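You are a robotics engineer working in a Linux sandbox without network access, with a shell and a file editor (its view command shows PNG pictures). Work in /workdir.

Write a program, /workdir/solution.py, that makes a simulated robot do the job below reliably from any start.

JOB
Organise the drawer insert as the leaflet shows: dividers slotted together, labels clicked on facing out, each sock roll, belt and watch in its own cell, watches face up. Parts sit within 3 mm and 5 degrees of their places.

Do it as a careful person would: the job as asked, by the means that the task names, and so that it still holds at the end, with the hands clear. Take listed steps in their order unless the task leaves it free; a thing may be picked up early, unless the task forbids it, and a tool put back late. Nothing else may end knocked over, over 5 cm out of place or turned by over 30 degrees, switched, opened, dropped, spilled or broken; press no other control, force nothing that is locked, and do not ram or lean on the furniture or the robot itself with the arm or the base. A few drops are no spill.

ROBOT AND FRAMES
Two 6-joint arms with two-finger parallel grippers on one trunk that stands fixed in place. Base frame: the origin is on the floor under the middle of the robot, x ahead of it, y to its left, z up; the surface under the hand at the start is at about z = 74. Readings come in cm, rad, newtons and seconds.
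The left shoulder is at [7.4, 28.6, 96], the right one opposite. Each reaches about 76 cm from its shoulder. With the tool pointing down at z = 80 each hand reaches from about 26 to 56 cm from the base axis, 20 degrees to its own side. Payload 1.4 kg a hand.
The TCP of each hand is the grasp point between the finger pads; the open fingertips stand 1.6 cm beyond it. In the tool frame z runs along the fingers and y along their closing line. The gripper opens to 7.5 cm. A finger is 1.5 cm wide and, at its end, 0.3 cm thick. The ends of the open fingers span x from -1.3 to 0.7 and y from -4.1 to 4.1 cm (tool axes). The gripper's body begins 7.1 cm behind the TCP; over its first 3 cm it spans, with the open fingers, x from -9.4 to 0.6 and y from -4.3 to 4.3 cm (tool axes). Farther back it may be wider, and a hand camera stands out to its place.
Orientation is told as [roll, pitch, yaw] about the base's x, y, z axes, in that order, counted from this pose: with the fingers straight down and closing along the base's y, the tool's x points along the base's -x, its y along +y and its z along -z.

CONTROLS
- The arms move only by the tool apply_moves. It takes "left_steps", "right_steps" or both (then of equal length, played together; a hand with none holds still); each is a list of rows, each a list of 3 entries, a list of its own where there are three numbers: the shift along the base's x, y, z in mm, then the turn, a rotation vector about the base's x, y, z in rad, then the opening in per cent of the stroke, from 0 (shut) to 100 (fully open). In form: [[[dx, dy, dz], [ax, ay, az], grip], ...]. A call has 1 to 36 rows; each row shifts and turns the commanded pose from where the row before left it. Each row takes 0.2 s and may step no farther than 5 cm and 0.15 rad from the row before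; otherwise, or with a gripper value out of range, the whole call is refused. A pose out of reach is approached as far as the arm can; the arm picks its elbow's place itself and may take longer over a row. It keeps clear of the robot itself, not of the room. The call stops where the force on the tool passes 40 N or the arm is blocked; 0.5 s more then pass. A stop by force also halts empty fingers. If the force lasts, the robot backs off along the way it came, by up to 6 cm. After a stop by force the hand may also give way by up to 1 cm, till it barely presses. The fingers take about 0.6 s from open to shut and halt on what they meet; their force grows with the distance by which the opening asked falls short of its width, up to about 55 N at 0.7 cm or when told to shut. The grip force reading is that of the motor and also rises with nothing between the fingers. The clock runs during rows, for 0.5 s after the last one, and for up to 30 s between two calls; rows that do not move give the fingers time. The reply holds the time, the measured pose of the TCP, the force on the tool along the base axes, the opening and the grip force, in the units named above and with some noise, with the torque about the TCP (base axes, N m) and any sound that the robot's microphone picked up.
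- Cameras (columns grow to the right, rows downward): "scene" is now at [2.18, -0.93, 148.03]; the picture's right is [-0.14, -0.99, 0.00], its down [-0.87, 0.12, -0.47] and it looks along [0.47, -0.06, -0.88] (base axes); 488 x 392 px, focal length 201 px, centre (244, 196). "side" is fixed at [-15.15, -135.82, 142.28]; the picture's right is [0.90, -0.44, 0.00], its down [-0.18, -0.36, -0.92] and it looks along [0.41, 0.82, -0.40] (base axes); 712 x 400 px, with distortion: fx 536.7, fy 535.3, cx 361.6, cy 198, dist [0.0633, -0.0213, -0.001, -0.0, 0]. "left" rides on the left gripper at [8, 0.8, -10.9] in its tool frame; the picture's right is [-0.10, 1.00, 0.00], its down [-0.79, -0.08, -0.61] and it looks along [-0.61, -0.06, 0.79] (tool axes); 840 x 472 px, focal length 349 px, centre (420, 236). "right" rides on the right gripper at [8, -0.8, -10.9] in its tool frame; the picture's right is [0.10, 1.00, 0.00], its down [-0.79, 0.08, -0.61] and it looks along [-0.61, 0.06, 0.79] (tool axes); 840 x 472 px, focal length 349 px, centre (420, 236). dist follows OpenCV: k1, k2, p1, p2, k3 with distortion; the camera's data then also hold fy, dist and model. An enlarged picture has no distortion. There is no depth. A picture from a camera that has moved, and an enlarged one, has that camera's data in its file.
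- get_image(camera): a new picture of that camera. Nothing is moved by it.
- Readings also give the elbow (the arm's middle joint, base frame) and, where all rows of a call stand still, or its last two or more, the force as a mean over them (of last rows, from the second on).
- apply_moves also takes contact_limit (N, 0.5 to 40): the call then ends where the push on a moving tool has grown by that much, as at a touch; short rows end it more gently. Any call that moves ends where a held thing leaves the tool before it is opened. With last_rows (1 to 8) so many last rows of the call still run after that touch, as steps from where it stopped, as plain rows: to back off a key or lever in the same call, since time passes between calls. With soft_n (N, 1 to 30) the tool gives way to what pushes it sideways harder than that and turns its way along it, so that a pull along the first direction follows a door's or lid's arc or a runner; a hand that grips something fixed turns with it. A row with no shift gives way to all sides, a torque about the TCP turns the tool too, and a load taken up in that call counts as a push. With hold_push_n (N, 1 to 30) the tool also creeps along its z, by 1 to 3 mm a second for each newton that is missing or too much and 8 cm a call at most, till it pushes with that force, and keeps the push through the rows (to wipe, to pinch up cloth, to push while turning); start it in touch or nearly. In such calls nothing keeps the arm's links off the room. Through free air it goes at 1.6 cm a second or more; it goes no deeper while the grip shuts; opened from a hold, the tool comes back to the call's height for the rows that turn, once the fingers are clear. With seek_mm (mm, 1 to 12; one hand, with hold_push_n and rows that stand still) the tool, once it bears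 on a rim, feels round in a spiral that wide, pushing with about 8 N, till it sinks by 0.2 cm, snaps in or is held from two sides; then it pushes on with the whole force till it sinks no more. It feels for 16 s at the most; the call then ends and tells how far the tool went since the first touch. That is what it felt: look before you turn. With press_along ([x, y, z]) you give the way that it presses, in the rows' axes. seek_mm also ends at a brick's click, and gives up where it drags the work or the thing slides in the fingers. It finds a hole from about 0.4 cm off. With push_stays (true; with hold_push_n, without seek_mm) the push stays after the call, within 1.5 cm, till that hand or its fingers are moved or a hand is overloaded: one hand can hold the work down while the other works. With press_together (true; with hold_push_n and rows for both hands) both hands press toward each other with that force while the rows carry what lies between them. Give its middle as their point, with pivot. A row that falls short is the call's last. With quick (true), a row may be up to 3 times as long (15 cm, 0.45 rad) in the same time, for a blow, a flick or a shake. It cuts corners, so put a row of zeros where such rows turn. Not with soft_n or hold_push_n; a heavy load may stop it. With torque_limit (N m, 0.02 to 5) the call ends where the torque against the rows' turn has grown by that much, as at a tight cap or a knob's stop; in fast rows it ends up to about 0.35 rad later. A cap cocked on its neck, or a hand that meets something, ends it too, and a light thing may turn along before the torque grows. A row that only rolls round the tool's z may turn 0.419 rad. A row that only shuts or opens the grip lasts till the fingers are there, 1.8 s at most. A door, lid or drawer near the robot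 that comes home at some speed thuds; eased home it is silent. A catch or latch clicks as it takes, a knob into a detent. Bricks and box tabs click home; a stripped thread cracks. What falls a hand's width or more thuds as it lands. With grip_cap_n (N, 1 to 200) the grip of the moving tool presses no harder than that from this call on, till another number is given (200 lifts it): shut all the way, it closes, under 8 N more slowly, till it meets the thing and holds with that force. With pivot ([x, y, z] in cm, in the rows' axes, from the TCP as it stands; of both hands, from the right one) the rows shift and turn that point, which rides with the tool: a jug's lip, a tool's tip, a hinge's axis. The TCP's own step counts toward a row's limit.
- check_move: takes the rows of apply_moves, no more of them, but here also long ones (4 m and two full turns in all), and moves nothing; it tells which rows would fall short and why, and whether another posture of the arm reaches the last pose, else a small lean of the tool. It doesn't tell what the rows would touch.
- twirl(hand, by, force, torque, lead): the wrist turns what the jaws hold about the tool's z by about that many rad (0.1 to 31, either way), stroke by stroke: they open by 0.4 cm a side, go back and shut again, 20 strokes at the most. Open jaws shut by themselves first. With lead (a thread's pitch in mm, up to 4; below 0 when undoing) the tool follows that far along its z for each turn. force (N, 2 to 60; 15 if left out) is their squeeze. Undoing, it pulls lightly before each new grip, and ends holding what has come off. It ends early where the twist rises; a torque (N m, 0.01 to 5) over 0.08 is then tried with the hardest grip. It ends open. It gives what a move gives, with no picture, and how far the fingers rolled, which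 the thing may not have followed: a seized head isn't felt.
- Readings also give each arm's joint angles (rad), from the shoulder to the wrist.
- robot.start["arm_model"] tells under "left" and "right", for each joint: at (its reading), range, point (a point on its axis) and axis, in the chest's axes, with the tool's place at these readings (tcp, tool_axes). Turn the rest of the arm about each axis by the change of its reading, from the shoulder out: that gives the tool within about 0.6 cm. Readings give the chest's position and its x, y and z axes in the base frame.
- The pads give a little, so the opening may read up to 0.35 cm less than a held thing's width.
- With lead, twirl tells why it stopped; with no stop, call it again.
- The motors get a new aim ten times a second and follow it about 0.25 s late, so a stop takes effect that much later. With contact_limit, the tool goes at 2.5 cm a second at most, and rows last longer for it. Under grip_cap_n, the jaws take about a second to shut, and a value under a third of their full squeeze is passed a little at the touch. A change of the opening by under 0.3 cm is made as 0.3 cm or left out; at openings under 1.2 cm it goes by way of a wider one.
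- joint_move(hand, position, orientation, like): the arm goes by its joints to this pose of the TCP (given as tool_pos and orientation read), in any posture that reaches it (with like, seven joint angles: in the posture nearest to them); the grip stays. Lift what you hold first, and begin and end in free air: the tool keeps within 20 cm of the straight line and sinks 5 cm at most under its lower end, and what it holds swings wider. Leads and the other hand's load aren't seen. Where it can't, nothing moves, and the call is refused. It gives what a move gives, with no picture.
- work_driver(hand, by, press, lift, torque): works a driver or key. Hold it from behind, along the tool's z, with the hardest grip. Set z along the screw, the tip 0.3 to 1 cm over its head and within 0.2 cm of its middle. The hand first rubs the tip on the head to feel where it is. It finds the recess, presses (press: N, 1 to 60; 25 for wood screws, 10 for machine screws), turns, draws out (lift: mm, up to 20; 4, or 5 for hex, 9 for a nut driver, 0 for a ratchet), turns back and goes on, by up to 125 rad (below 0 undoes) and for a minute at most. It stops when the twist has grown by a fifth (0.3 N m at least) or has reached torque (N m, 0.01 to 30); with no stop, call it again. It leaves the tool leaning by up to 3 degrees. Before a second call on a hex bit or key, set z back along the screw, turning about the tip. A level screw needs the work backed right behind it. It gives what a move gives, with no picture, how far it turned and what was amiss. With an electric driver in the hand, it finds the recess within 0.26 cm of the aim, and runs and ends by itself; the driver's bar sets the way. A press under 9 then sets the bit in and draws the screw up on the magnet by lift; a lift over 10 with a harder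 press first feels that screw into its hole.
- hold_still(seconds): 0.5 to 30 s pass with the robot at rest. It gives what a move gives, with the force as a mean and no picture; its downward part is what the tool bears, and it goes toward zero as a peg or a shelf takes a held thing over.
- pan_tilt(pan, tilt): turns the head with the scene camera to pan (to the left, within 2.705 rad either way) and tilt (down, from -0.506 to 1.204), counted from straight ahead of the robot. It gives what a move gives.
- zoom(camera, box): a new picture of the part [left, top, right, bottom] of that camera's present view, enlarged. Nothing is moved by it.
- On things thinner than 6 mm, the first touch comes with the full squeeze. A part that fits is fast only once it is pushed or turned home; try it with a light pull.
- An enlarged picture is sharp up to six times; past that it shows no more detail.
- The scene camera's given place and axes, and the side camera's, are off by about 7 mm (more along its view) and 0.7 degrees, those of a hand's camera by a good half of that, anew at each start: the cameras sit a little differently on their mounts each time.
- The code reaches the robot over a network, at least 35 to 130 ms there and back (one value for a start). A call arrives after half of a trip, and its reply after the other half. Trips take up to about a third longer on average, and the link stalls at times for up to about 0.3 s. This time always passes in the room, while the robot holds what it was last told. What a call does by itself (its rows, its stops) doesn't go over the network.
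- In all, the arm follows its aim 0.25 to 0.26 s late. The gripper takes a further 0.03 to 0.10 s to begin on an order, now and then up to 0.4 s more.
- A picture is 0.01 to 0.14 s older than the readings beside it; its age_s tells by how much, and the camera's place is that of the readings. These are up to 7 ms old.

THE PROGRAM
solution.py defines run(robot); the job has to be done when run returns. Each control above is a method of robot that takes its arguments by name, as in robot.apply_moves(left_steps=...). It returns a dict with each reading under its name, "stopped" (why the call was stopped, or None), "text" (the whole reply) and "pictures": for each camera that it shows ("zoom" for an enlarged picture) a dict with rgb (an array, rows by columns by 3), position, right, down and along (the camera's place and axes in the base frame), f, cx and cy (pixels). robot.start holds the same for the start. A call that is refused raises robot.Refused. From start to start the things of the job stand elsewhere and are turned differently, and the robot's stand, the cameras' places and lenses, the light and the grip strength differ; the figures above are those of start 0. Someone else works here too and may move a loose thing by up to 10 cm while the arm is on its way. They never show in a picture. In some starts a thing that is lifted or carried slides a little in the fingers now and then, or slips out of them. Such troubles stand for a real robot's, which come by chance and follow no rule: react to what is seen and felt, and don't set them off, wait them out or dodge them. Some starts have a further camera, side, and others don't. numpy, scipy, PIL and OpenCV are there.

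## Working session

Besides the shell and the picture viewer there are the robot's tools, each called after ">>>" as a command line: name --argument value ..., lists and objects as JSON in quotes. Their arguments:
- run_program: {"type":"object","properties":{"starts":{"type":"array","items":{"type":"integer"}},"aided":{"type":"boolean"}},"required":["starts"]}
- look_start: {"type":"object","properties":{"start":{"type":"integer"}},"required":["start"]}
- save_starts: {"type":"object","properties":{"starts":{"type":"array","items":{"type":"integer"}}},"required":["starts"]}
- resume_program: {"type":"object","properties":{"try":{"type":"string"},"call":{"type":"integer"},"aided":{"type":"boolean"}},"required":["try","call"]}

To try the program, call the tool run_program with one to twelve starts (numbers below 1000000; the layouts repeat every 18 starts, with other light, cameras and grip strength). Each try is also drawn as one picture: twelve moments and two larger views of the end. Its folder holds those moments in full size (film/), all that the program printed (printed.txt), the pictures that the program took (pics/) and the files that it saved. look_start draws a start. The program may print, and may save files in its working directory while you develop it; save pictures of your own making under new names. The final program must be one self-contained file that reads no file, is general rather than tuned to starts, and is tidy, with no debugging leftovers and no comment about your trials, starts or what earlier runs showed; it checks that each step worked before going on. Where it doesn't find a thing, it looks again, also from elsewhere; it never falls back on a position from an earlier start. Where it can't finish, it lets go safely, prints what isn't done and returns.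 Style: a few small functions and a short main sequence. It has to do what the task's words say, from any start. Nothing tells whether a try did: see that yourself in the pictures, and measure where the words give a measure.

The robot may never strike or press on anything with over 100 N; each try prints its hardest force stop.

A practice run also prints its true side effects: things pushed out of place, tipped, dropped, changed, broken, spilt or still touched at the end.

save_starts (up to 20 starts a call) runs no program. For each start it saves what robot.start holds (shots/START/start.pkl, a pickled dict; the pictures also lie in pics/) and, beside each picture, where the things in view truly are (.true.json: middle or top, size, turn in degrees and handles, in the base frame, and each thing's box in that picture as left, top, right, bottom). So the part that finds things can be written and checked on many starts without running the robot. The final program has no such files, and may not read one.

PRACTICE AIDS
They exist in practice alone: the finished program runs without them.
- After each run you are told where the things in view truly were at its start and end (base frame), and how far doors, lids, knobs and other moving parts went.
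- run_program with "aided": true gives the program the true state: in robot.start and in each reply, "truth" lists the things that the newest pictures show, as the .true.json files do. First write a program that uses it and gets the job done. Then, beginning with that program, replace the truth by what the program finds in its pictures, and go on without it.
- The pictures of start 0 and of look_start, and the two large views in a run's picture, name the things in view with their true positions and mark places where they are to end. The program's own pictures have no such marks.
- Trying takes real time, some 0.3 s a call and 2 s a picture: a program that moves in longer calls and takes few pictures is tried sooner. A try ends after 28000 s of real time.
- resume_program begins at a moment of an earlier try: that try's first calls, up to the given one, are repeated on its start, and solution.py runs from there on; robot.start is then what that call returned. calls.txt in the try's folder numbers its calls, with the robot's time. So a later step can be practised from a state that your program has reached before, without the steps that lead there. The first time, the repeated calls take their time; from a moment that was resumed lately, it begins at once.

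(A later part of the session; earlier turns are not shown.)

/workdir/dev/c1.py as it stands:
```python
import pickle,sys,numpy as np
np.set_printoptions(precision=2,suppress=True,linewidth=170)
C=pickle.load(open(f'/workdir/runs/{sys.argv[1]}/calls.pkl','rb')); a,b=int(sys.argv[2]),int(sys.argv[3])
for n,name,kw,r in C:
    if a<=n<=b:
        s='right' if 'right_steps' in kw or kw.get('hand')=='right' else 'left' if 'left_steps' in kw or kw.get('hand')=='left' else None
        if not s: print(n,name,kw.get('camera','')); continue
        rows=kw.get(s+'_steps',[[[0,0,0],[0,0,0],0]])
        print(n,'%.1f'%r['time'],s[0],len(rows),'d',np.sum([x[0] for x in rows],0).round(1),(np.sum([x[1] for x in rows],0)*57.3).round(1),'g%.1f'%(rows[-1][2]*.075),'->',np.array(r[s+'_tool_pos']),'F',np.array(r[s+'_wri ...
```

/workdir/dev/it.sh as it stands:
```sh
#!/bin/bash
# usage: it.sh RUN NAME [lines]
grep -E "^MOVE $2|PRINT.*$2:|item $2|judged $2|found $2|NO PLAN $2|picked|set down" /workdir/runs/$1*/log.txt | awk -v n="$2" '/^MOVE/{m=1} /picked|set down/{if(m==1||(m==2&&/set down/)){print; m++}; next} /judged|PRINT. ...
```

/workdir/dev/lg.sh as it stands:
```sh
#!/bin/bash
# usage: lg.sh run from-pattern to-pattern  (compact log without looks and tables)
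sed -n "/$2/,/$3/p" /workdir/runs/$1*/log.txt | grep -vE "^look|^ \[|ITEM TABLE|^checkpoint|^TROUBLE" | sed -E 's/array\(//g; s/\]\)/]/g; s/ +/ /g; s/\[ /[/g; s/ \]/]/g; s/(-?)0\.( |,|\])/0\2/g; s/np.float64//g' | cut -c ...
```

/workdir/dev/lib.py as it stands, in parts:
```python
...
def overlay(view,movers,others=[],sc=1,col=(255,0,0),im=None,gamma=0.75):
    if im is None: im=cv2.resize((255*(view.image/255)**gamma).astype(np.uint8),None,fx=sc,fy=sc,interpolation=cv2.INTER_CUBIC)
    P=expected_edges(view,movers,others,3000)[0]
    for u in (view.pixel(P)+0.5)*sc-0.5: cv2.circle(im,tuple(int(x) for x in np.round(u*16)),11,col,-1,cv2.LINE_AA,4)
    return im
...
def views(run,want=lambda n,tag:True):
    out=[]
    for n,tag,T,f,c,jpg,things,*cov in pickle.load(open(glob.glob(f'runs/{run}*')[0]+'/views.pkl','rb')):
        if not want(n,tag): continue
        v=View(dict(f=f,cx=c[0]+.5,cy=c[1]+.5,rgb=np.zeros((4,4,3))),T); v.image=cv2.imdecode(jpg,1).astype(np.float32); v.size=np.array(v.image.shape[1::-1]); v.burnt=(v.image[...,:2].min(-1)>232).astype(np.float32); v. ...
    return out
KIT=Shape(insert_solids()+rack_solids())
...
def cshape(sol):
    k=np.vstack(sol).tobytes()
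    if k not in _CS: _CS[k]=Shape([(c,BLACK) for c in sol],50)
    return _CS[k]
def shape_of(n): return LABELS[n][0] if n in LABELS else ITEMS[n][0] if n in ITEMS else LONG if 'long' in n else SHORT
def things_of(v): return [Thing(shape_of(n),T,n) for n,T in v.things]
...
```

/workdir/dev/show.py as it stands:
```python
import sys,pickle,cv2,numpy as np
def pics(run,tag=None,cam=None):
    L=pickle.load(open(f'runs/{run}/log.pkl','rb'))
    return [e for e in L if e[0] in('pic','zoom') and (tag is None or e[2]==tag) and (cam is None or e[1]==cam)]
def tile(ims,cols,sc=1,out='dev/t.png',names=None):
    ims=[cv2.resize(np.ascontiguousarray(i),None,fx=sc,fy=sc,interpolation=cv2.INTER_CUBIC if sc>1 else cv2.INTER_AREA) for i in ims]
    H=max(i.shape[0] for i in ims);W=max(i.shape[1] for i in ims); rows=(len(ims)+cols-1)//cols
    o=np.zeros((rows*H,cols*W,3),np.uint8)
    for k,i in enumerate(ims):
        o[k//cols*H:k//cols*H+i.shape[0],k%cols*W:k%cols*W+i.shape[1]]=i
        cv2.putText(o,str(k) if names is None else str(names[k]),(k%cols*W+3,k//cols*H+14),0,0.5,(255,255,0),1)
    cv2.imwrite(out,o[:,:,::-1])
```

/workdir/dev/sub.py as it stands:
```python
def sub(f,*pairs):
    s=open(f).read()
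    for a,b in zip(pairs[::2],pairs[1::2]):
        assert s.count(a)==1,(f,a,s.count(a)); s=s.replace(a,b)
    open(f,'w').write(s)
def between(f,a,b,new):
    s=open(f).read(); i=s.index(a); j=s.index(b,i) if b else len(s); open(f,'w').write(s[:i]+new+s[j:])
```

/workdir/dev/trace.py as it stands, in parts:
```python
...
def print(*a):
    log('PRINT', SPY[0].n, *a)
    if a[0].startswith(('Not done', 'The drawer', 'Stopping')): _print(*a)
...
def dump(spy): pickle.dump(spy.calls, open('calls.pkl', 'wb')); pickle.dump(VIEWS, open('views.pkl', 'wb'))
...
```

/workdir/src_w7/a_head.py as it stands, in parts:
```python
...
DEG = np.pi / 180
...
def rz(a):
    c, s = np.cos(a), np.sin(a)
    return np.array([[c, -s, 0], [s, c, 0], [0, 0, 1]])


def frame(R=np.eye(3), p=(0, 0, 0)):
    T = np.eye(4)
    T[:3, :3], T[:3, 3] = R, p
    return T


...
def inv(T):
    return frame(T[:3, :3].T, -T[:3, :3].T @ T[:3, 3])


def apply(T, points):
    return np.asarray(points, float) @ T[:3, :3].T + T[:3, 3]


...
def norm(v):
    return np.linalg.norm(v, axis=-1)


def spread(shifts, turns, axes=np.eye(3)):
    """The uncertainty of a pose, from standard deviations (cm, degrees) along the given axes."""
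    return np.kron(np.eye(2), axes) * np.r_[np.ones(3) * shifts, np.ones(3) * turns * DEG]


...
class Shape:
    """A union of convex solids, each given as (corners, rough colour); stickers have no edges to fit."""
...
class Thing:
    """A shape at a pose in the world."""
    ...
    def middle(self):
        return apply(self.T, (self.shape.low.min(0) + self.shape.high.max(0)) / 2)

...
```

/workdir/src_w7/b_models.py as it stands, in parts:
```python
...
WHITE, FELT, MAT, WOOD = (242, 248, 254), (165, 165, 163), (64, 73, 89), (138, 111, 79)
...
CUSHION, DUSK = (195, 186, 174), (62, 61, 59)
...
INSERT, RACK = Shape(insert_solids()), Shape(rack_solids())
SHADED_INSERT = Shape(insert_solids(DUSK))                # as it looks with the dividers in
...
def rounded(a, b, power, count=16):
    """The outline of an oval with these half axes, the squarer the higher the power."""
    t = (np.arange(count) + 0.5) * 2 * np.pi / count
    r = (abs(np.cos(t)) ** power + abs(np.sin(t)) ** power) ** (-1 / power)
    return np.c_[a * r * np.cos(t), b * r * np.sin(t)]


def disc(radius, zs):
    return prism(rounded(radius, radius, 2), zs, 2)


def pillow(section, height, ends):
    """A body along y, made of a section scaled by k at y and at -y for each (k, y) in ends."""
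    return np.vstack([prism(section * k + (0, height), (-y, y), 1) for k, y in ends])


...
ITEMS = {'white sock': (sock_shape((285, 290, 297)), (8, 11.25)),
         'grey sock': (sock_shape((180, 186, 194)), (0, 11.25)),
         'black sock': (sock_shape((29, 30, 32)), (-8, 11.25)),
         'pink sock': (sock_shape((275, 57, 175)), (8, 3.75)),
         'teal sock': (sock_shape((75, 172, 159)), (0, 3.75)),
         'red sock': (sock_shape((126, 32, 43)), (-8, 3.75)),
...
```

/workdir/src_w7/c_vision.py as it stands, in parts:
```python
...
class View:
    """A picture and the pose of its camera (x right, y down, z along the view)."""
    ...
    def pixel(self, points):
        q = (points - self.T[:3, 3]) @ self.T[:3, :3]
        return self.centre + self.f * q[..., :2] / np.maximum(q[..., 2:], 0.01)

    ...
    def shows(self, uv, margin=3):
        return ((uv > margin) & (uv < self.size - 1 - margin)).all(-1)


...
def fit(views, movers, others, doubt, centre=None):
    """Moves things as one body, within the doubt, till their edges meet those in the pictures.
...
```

View /workdir/runs/027_start37/film.png

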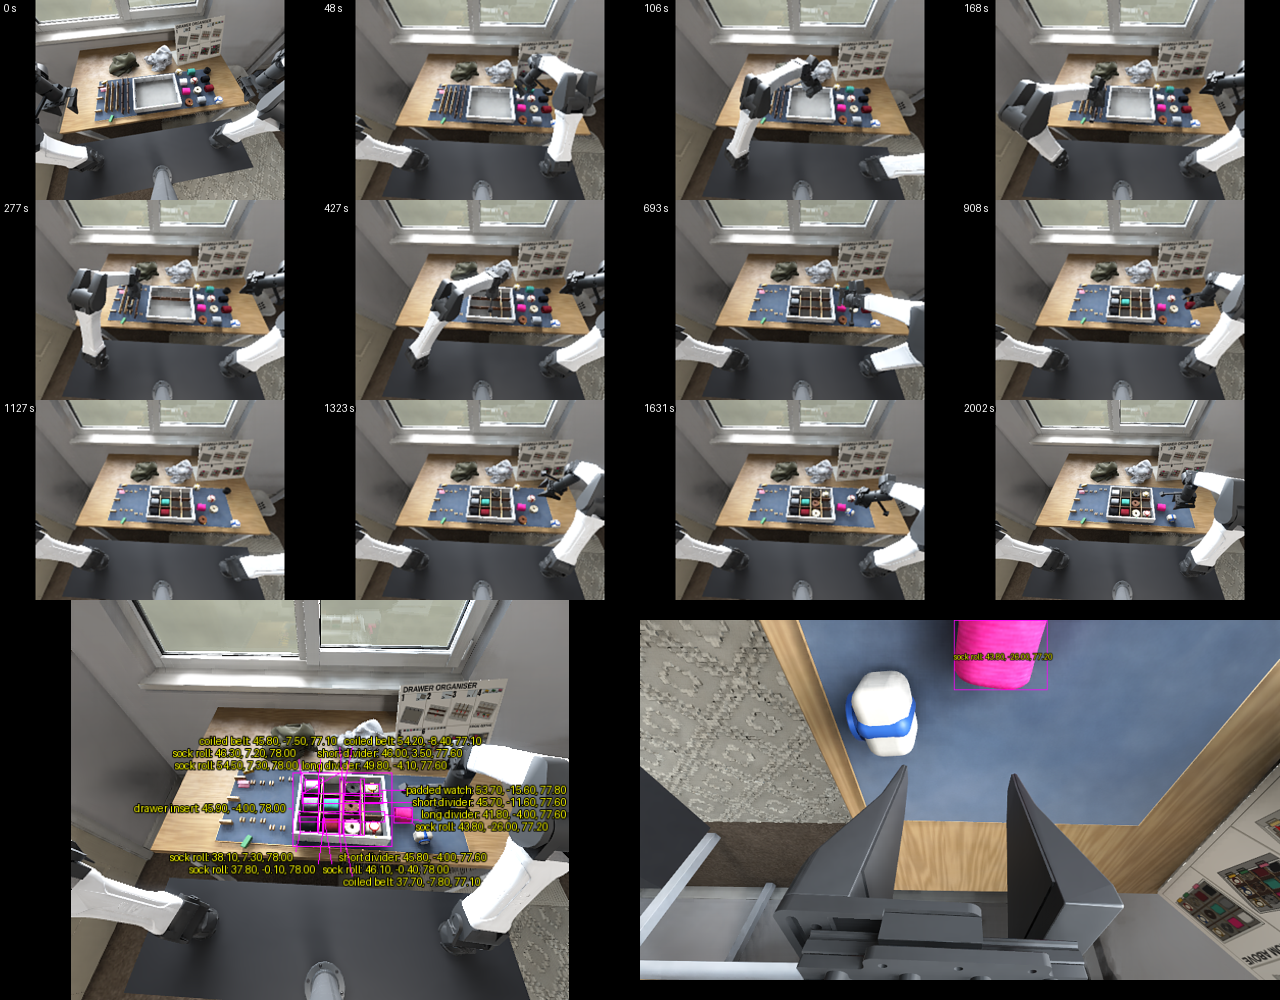

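```bash
cd /workdir && for a in "47 59 61" "47 124 126" "37 383 385" "37 764 767" "37 860 862"; do set -- $a; python dev/c1.py 027_start$1 $2 $3 | sed -E 's/ +/ /g; s/the held thing left the tool; the commanded pose is now the measured one//' | cut -c1-190; echo; done; dev/lg.sh 027_start47 "PRINT 60 " "picked" 150 | tail -4;  dev/it.sh 027_start47 "blue watch" 99 | sed -n '/MOVE/,$p' | head -12; python dev/c1.py 027_start47 976 985 | sed -E 's/ +/ /g'
```

```text
59 161.1 l 1 d [0. 0. 0.] [0. 0. 0.] g0.0 -> [45.24 26.48 78.19] F [1. 0. 3.] w 0.32 51.0 
60 163.8 l 11 d [ 4. -0.4 72.6] [-0.1 -1. -0. ] g0.0 -> [45.01 26.57 83.3 ] F [-0. 0. -0.] w 0.0 39.1 stopped in row 9 (left hand):  
61 165.2 l 3 d [0. 0. 0.] [0. 0. 0.] g1.3 -> [45.01 26.56 83.31] F [-1. 0. -1.] w 1.3 0.0 

124 274.3 l 1 d [0. 0. 0.] [0. 0. 0.] g0.0 -> [45.41 30.05 78.38] F [1. 1. 3.] w 0.32 50.8 
125 276.5 l 11 d [ 5.2 -0.1 75.6] [-0. -1.5 -0. ] g0.0 -> [45.3 30.15 82.14] F [0. 1. 0.] w 0.0 38.1 stopped in row 7 (left hand):  
126 277.9 l 3 d [0. 0. 0.] [0. 0. 0.] g1.3 -> [45.3 30.13 82.14] F [-1. -0. -0.] w 1.3 0.0 

383 701.1 r 1 d [0. 0. 0.] [0. 0. 0.] g0.0 -> [ 42.85 -26. 78.92] F [-1. -1. 2.] w 5.53 17.2 
384 704.0 r 11 d [ 6.7 6.2 74.3] [ 0.7 -1.7 0.1] g0.0 -> [ 42.85 -25.92 82.48] F [ 1. -1. -0.] w 2.76 0.1 stopped in row 6 (right hand):  
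385 706.8 r 11 d [ 2.4 0.4 67.5] [ 0.1 -0.9 -0. ] g0.0 -> [ 42.78 -25.93 88.43] F [ 0. 0. -4.] w 0.0 27.1 

764 1476.3 r 1 d [0. 0. 0.] [0. 0. 0.] g0.0 -> [ 32.39 -46.71 78.13] F [-2. 2. -0.] w 4.37 17.1 
765 1479.1 r 11 d [ 1.7 -4.6 65.9] [-0.5 -0.7 0.2] g0.0 -> [ 32.46 -46.81 84.18] F [ 0. 0. -2.] w 4.37 16.3 
766 1482.7 r 22 d [128.7 317.9 1.4] [-4.9 1.6 82.5] g0.0 -> [ 45.02 -30.56 88.74] F [ 2. -0. 1.] w 2.61 0.1 stopped in row 12 (right hand):  
767 1483.9 r 3 d [ 1.5 -0. 19.2] [-0. -1.2 0. ] g0.0 -> [ 45. -30.55 89.82] F [-4. -1. -3.] w 0.25 0.0 

860 1703.2 r 1 d [0. 0. 0.] [0. 0. 0.] g0.0 -> [ 51.7 -34.97 77.75] F [-2. 0. 0.] w 4.38 16.0 
861 1705.0 r 11 d [-3.3 0. 61.7] [0. 0. 0.] g0.0 -> [ 51.58 -34.94 81.54] F [ 1. -1. -2.] w 3.51 0.0 stopped in row 7 (right hand):  
862 1707.8 r 11 d [-0.9 0. 68.2] [-0. -0.9 -0. ] g0.0 -> [ 51.27 -35.02 87.31] F [-1. 0. -3.] w 0.0 8.4 

 measure back long divider (0.63, [-0.14, 0.03, -0.04], [0 , 0.1, 0.2]) (0.63, [-0.87, 0.03, -0.06], [0 , 0.4, 0.2])
MOVE back long divider 72 left 0.4 from [1.75 20.49 2.01] [yaw 0 lean 24] to [4. 0 2.8] [yaw -90 lean 24] slot_divider t 195.8
 measure back long divider (0.68, [-0.06, -0.01, 0.02], [-0.1, 0.1, 0]) (0.73, [-0.79, -0.02, -0.03], [0 , 0.9, 0.2])
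 picked 84 width 0.32 of 0.4 force 50.8 [0.05 -0.01 0.02]
MOVE  966 right 4.45 from [-13.39 -44.31 .53] [57 32] to [. -11.25 .95] [90 20]  t 1738.9
 item  .49 4.7 at [-13.35 -45.3 .31] 147.0
PRINT 985 : the fingers do not get down beside it
 item  .68 2.6 at [-13.09 -44.52 .01] 148.8
 judged  35.76 35.8 False
MOVE  994 right 4.45 from [-13.09 -44.52 .01] [-121 10] to [. -11.25 .95] [90 20]  t 1794.3
 item  .67 2.6 at [-12.95 -44.53 .23] 150.5
PRINT 1013 : the fingers do not get down beside it
 item  .54 2.6 at [-12.24 -46.07 -.17] 147.8
 judged  36.92 34.9 False
MOVE  1023 right 4.45 from [-12.24 -46.07 -.17] [-122 6] to [. -11.25 .95] [90 20]  t 1847.2
 item  .62 2.4 at [-12.32 -46.12 -.14] 149.7
976 1759.1 r 4 d [-0.2 0.5 -0.1] [-0. -0. -0.1] g5.0 -> [ 33.65 -40.81 81.06] F [-1. -1. -2.] w 5.17 0.1 
977 1760.6 r 4 d [0. 0.4 0.3] [-0.1 -0.1 -0. ] g5.0 -> [ 33.76 -40.77 81.13] F [ 2. -3. -1.] w 5.17 0.1 
978 1762.6 r 7 d [-11.7 6.4 -42.2] [1.6 2.9 0. ] g5.0 -> [ 33.67 -40.87 80.29] F [ 1. -4. 23.] w 5.17 0.5 
979 1764.5 r 6 d [-0.4 0.2 -1.7] [-0.1 -0.4 1. ] g5.0 -> [ 33.6 -40.84 80.24] F [ 2. -6. 25.] w 5.17 0.8 
980 1766.3 r 6 d [-1. 1. -1.6] [-0.1 0.2 0.3] g5.0 -> [ 33.58 -40.84 80.23] F [ 1. -7. 26.] w 5.17 1.0 
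981 1768.1 r 6 d [-1. 0.8 -1.6] [-0. 0.2 0.3] g5.0 -> [ 33.58 -40.82 80.23] F [-0. -7. 27.] w 5.17 0.4 
982 1770.0 r 6 d [-1. 1.1 -1.7] [-0.1 0.2 0.4] g5.0 -> [ 33.59 -40.82 80.22] F [ 0. -7. 29.] w 5.17 0.9 
983 1771.8 r 6 d [-1.1 0.9 -1.6] [-0. 0.2 0.2] g5.0 -> [ 33.58 -40.81 80.22] F [ 1. -8. 30.] w 5.17 0.3 
984 1773.6 r 6 d [-1.1 0.8 -1.6] [-0. 0.2 0.2] g5.0 -> [ 33.59 -40.8 80.21] F [ 0. -7. 31.] w 5.17 0.7 
985 1775.5 r 6 d [-1.1 1. -1.6] [-0. 0.2 0.2] g5.0 -> [ 33.56 -40.79 80.17] F [-0. -9. 30.] w 5.17 0.6 
```

```bash
cd /workdir && cat > dev/a3.py <<'E'
exec(open('/workdir/dev/lib.py').read())
NAMES=list(ITEMS); H={'sock':2.4,'belt':1.5,'watch':2.2}
def true_pose(C,n,name,near,lay):
    T=C[n-1][3].get('truth') or []
    S=[t for t in T if name.split()[1] in t['name']]
    I=[t for t in C[8][3].get('truth',[])+C[7][3].get('truth',[])+C[5][3].get('truth',[]) if t['name']=='drawer insert'][0]
    X=inv(frame(rz({1:-.9,12:-1.7}.get(lay,I['yaw']+90)*DEG),I['centre'][:2]+[74.8]))
    S=[t for t in S if norm(apply(X,t['centre'])-near)<2.5]
    if S: t=S[0]; return X@frame(rz((t['yaw']+90)*DEG),np.array(t['centre'])-(0,0,H[name.split()[1]])),t
    return None,None
def dataset(runs):
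    out=[]
    for run in runs:
        C=pickle.load(open(f'runs/{run}/calls.pkl','rb')); lay=int(run.split('start')[1])%18
        ns={n for n,tag,*_ in pickle.load(open(f'runs/{run}/views.pkl','rb')) if tag=='measure' and C[n-1][1]=='get_image' and _[4][0][0] in ITEMS}
        V=views(run,lambda n,t:n in ns and t in('measure','look'))
        for n in sorted(ns):
            lk=[v for v in V if v.n==n and v.tag=='look'][0]; th=things_of([v for v in V if v.n==n and v.tag=='measure'][0])[0]
            T,t=true_pose(C,n,th.name,th.middle(),lay)
            if T is None or t['tilt']>1: continue
            lk.image=lk.image.astype(np.uint8); lk.burnt=None
            out.append((run,n,lk,th.name,th.T,T,[Thing(SHADED_INSERT),Thing(RACK)]+[o for o in things_of(lk) if o.name!=th.name]))
    return out
def wake(v):
    import copy; v=copy.copy(v); v.image=v.image.astype(np.float32); v.burnt=(v.image[...,:2].min(-1)>232).astype(np.float32); return v
if __name__=='__main__':
    D=dataset(['027_start41','027_start53']); ims=[]
    for kind,cnt in (('teal sock',2),('pink sock',2),('grey sock',1),('white sock',1),('brown belt',2),('black belt',1),('gold watch',3)):
        for run,n,v,name,E,T,others in [d for d in D if d[3]==kind][::-1][:cnt]:
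            v=wake(v); th=Thing(ITEMS[name][0],T); im=overlay(v,[th],others,2)
            c=(2*v.pixel(th.middle())).astype(int); x0=np.clip(c[0]-170,0,1340); y0=np.clip(c[1]-160,0,624); ims.append(im[y0:y0+320,x0:x0+340].copy())
    tile(ims,4)
E
python dev/a3.py
```

```text
(no output)
```

View /workdir/dev/t.png

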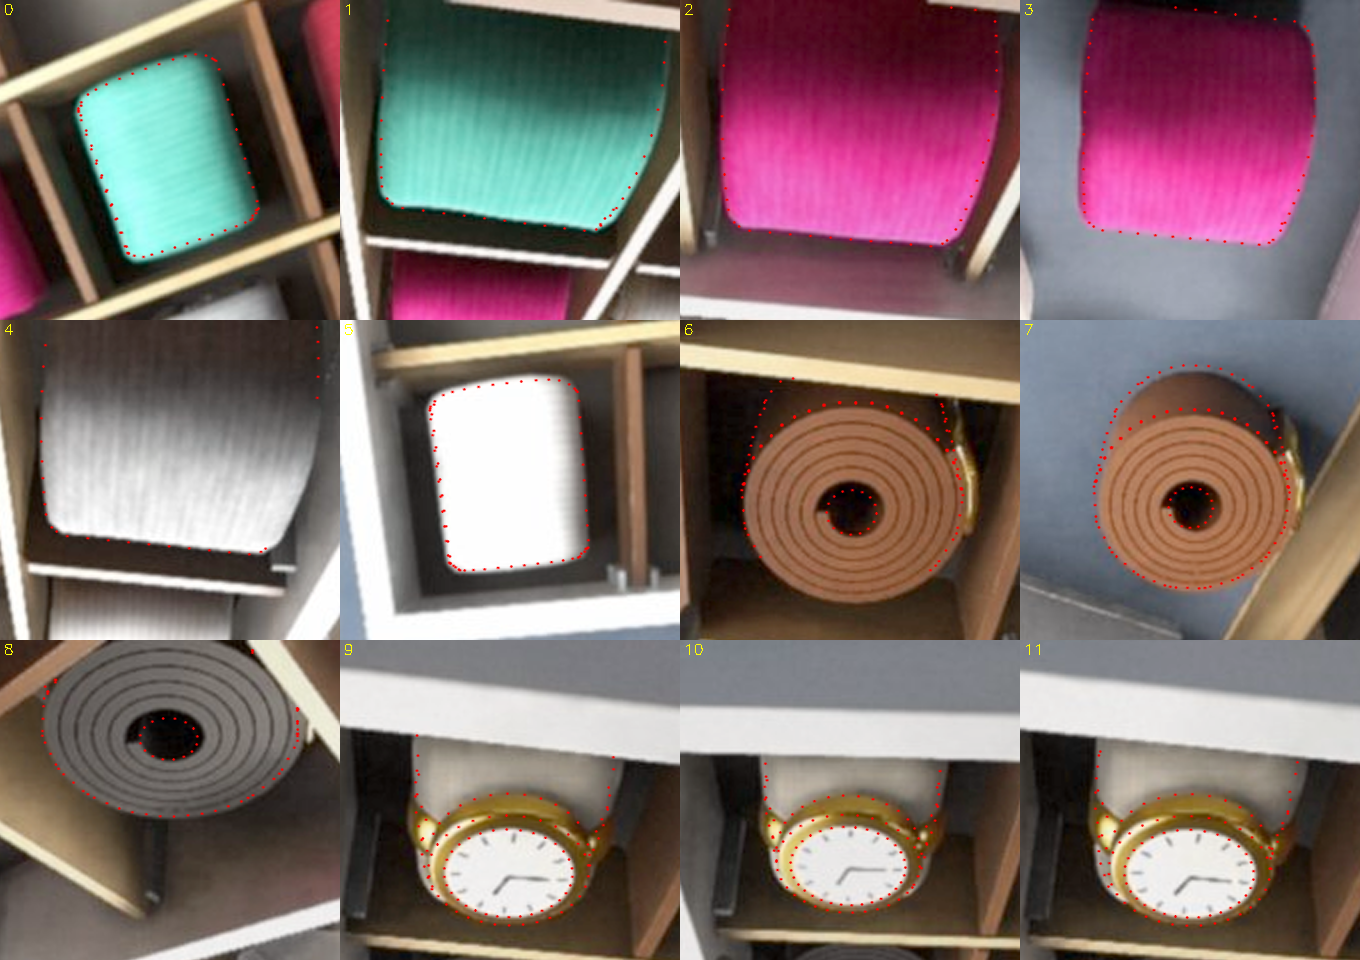

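```bash
cd /workdir && cat > dev/a4.py <<'E'
__name__='x'; exec(open('/workdir/dev/a3.py').read())
D=dataset(['027_start%d'%s for s in (36,38,41,43,48,53)])
kind=sys.argv[1]; D=[d for d in D if kind in d[3]][::1+(kind=='sock')]; print(len(D))
def shape(name,p):
    c=ITEMS[name][0].solids
    if kind=='sock': return Shape([(pillow(rounded(p[0],p[1],p[2]),2.4,((1,p[3]),(p[4],p[5]))),c[0][1])],.5)
    if kind=='belt': return Shape([(disc(p[0],(0,p[1]-.05)),c[0][1]),(disc(p[0],(p[1]-.05,p[1])),c[1][1]),(disc(p[2],(2.8,p[1]+.01)),c[2][1])],.5)
    s=rounded(p[0],p[1],p[2],12); col=c[1][1]
    return Shape([(pillow(s,1.9,((1,p[3]),(.68,2.6))),CUSHION),(pillow(s,2.0,((p[4],.48),)),col),(disc(p[5],(3.85,p[7])),col),(disc(p[6],(4.2,p[7]+.02)),WHITE)],.5)
def score(p):
    S={n:shape(n,p) for n in ITEMS if kind in n}; r=[]
    for run,n,v,name,E,T,others in D:
        th=Thing(S[name],T); near=[o for o in others if o.name not in ITEMS or norm(o.T[:2,3]-T[:2,3])<12]
        s=fit([wake(v)],[th],near,spread([.2,.2,.03],[.5,.5,0 if kind=='belt' else 5]),th.middle())[0]
        r.append((s,min(.5,norm(th.middle()-Thing(S[name],T).middle()))))
    return np.mean(r,0)
p,st={'sock':([2.42,2.38,3.1,2.4,.88,2.66],[.05,.05,.3,.1,.04,.05]),'belt':([2.69,3,.62],[.04,.05,.06]),'watch':([2.12,1.9,3.5,2.0,1.04,1.78,1.43,4.43],[.06,.06,.6,.15,.03,.04,.04,.06])}[kind]
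p=np.array(p,float); f=lambda s:s[0]-2*s[1]; best=score(p); print(p,best); t=time.time()
for _ in range(2):
  for k in range(len(p)):
    for d in (1,-1):
        while time.time()-t<450:
            q=p.copy(); q[k]+=d*st[k]; s=score(q)
            if f(s)<=f(best)+.002: break
            p,best=q,s
print(p,best)
E
(python dev/a4.py sock > /tmp/a.txt & (python dev/a4.py belt; python dev/a4.py watch) > /tmp/b.txt; wait); cat /tmp/a.txt /tmp/b.txt;  dev/it.sh 027_start48 "brown belt" 99 | sed -n '/MOVE/,$p' | head; for a in "37 black" "43 black" "39 cream"; do set -- $a; dev/it.sh 027_start$1 "$2 belt" 99 | sed -n '/MOVE/,$p' | grep -v item| head -9; echo; done
```

```text
Shell command timed out.
Tool interaction exceeded 880.0 seconds.
```

```bash

```

```text
(no output)
```

```bash
cd /workdir && pkill -f a4.py; free -m | head -2; cat /tmp/a.txt /tmp/b.txt;  dev/it.sh 027_start48 "brown belt" 99 | sed -n '/MOVE/,$p' | head; for a in "37 black" "43 black"; do set -- $a; dev/it.sh 027_start$1 "$2 belt" 99 | sed -n '/MOVE/,$p' | head -12; echo; done; grep -h PRINT runs/027_start{39,44,53,45,41}/log.txt | cut -c1-80
```

```text
               total        used        free      shared  buff/cache   available
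Mem:            3984         268        3813          13          53        3716
MOVE  738 right 5.7 from [-14.46 -22.43 .97] [30 18] to [. -3.75 .95] [90 20]  t 1242.8
 item  .60 1.5 at [-14.67 -23.21 .96] -.1
 picked 752 width 5.53 of 5.7 force 16.0 [-.23 -.1 -.09]
PRINT 765 : it has caught on something; trying again
PRINT 773 : it has caught on something; trying again
PRINT 784 : it has caught on something; trying again
PRINT 793 : it has caught on something
 item  .42 3.5 at [-13.56 -22.51 1.47] -.3
 judged  23.16 12.2 False
MOVE  817 right 5.7 from [-13.56 -22.51 1.47] [-90 21] to [. -3.75 .95] [90 20]  t 1367.9
MOVE  590 right 5.7 from [16.71 -45.46 -1.52] [-46 28] to [8. -3.75 1.9] [45 35]  t 1180.5
 item  .58 1.6 at [16.57 -45.22 -1.05] -.2
 picked 604 width 5.41 of 5.7 force 16.0 [.12 -.12 .16]
PRINT 616 : it has caught on something; trying again
PRINT 626 : it has caught on something; trying again
PRINT 634 : it has caught on something; trying again
PRINT 642 : it has caught on something
 item  .15 6.2 at [8.09 -3.84 10.28] 89.9
 found  -.9
 item  .53 1.4 at [8.51 -4.34 .81] .0
 judged  .78 .4 False
NO PLAN  [[1. . -. 8.51]

MOVE  510 right 5.7 from [16.69 -42.15 .04] [-15 35] to [8. -3.75 1.9] [45 35]  t 874.5
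 item  .79 1.0 at [16.67 -42.16 .02] -.0
 picked 524 width 5.61 of 5.7 force 15.7 [-.02 .02 -.02]
 set down [-.07 -.01 -.09] [-.12 .06 .03]
 item  .54 1.4 at [7.66 -3.77 .8] 60.0
 judged  .34 3.1 False
NO PLAN  [[.5 -.86 .05 7.66]
 item  .52 1.6 at [7.62 -3.65 .79] 60.0
 judged  .4 3.6 False
NO PLAN  [[.5 -.86 .06 7.62]

PRINT 244 white sock: it is not where it was
PRINT 279 white sock: it is not where it was put
PRINT 294 grey sock: it is not where it was
PRINT 308 grey sock: it is not where it was
PRINT 332 grey sock: the fingers do not get down beside it
PRINT 679 red watch: it is not where it was
PRINT 724 Not done: pink label, green label, yellow label
PRINT 260 white sock: it is not where it was
PRINT 274 white sock: it is not where it was
PRINT 552 red sock: it is not where it was put
PRINT 614 red sock: it is not where it was put
PRINT 801 Not done: pink label, green label, yellow label
PRINT 301 white sock: it is not where it was put
PRINT 540 black belt: the fingers do not get down beside it
PRINT 769 Not done: pink label, green label, yellow label
PRINT 564 brown belt: the fingers do not get down beside it
PRINT 727 Not done: pink label, green label, yellow label
PRINT 279 white sock: it is not where it was put
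PRINT 748 Not done: pink label, green label, yellow label
```

```bash
cd /workdir && cat > dev/a5.py <<'E'
__name__='x'; exec(open('/workdir/dev/a3.py').read())
out=[]
for s in (36,38,41,43,44,45,48,53):
    for run,n,v,name,E,T,others in dataset(['027_start%d'%s]):
        o=v.pixel(apply(T,ITEMS[name][0].corners)); lo=np.clip(o.min(0)-25,0,v.size-40).astype(int); hi=np.clip(o.max(0)+25,lo+40,v.size).astype(int)
        cover=[(c.T,[x for x,_ in c.shape.solids]) for c in v.cover]
        out.append((run,n,name,T,v.T,v.f,v.centre-lo,v.image[lo[1]:hi[1],lo[0]:hi[0]].copy(),cover,[(t.name,t.T) for t in others[2:] if t.name not in ITEMS or norm(t.T[:2,3]-T[:2,3])<12]))
pickle.dump(out,open('dev/crops.pkl','wb')); print(len(out))
E
timeout 300 python dev/a5.py
python - <<'E'
exec(open('/workdir/dev/sub.py').read())
between('/workdir/dev/a4.py',"__name__","kind=","""exec(open('/workdir/dev/lib.py').read())
cv2.setNumThreads(1); D=[]
for run,n,name,T,VT,f,c,im,cover,others in pickle.load(open('dev/crops.pkl','rb')):
    if sys.argv[1] not in name: continue
    v=View(dict(f=f,cx=c[0]+.5,cy=c[1]+.5,rgb=im),VT); v.image=im.astype(np.float32); v.cover=[Thing(cshape(s),U) for U,s in cover]
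    D.append((run,n,v,name,None,T,[Thing(SHADED_INSERT),Thing(RACK)]+[Thing(shape_of(a),U,a) for a,U in others]))
def wake(v): return v
""")
sub('/workdir/dev/a4.py',"[::1+(kind=='sock')]","[::1+2*(kind=='sock')]","<450","<300")
E
export OMP_NUM_THREADS=1 OPENBLAS_NUM_THREADS=1; (timeout 450 python dev/a4.py sock > /tmp/a.txt 2>&1; timeout 450 python dev/a4.py belt >> /tmp/a.txt 2>&1) > /dev/null 2>&1 &
timeout 400 python dev/a4.py watch; cat /tmp/a.txt
```

```text
231
20
[2.12 1.9  3.5  2.   1.04 1.78 1.43 4.43] [0.58 0.1 ]
[2.3  1.9  3.5  2.   0.92 1.78 1.43 4.43] [0.66 0.08]
```

```bash
cd /workdir && timeout 200 python - <<'E'
exec(open('/workdir/dev/lib.py').read())
ims=[]
K=[k for k in pickle.load(open('dev/crops.pkl','rb')) if 'watch' in k[2] and k[3][1,3]<-15]
for run,n,name,T,VT,f,c,im,cover,others in K[:4]:
    v=View(dict(f=f,cx=c[0]+.5,cy=c[1]+.5,rgb=im),VT); v.image=im.astype(np.float32)
    o=overlay(v,[Thing(ITEMS[name][0],T)],[Thing(KIT)],2.2); ims.append(cv2.resize(o,(300,300)))
for v in views('027_start37',lambda n,t:t=='look' and 768<n<830):
    c=v.pixel(np.array([-5.1,-27.7,2.]))
    if v.shows(c,60) and len(ims)<12:
        r=int(v.f*4.2/norm(v.T[:3,3]-(-5,-27.7,2))); c=c.astype(int); ims.append(cv2.resize(v.image[max(0,c[1]-r):c[1]+r,c[0]-r:c[0]+r].astype(np.uint8),(300,300),interpolation=cv2.INTER_CUBIC))
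tile(ims,4)
E
cat /tmp/a.txt
```

```text
(no output)
```

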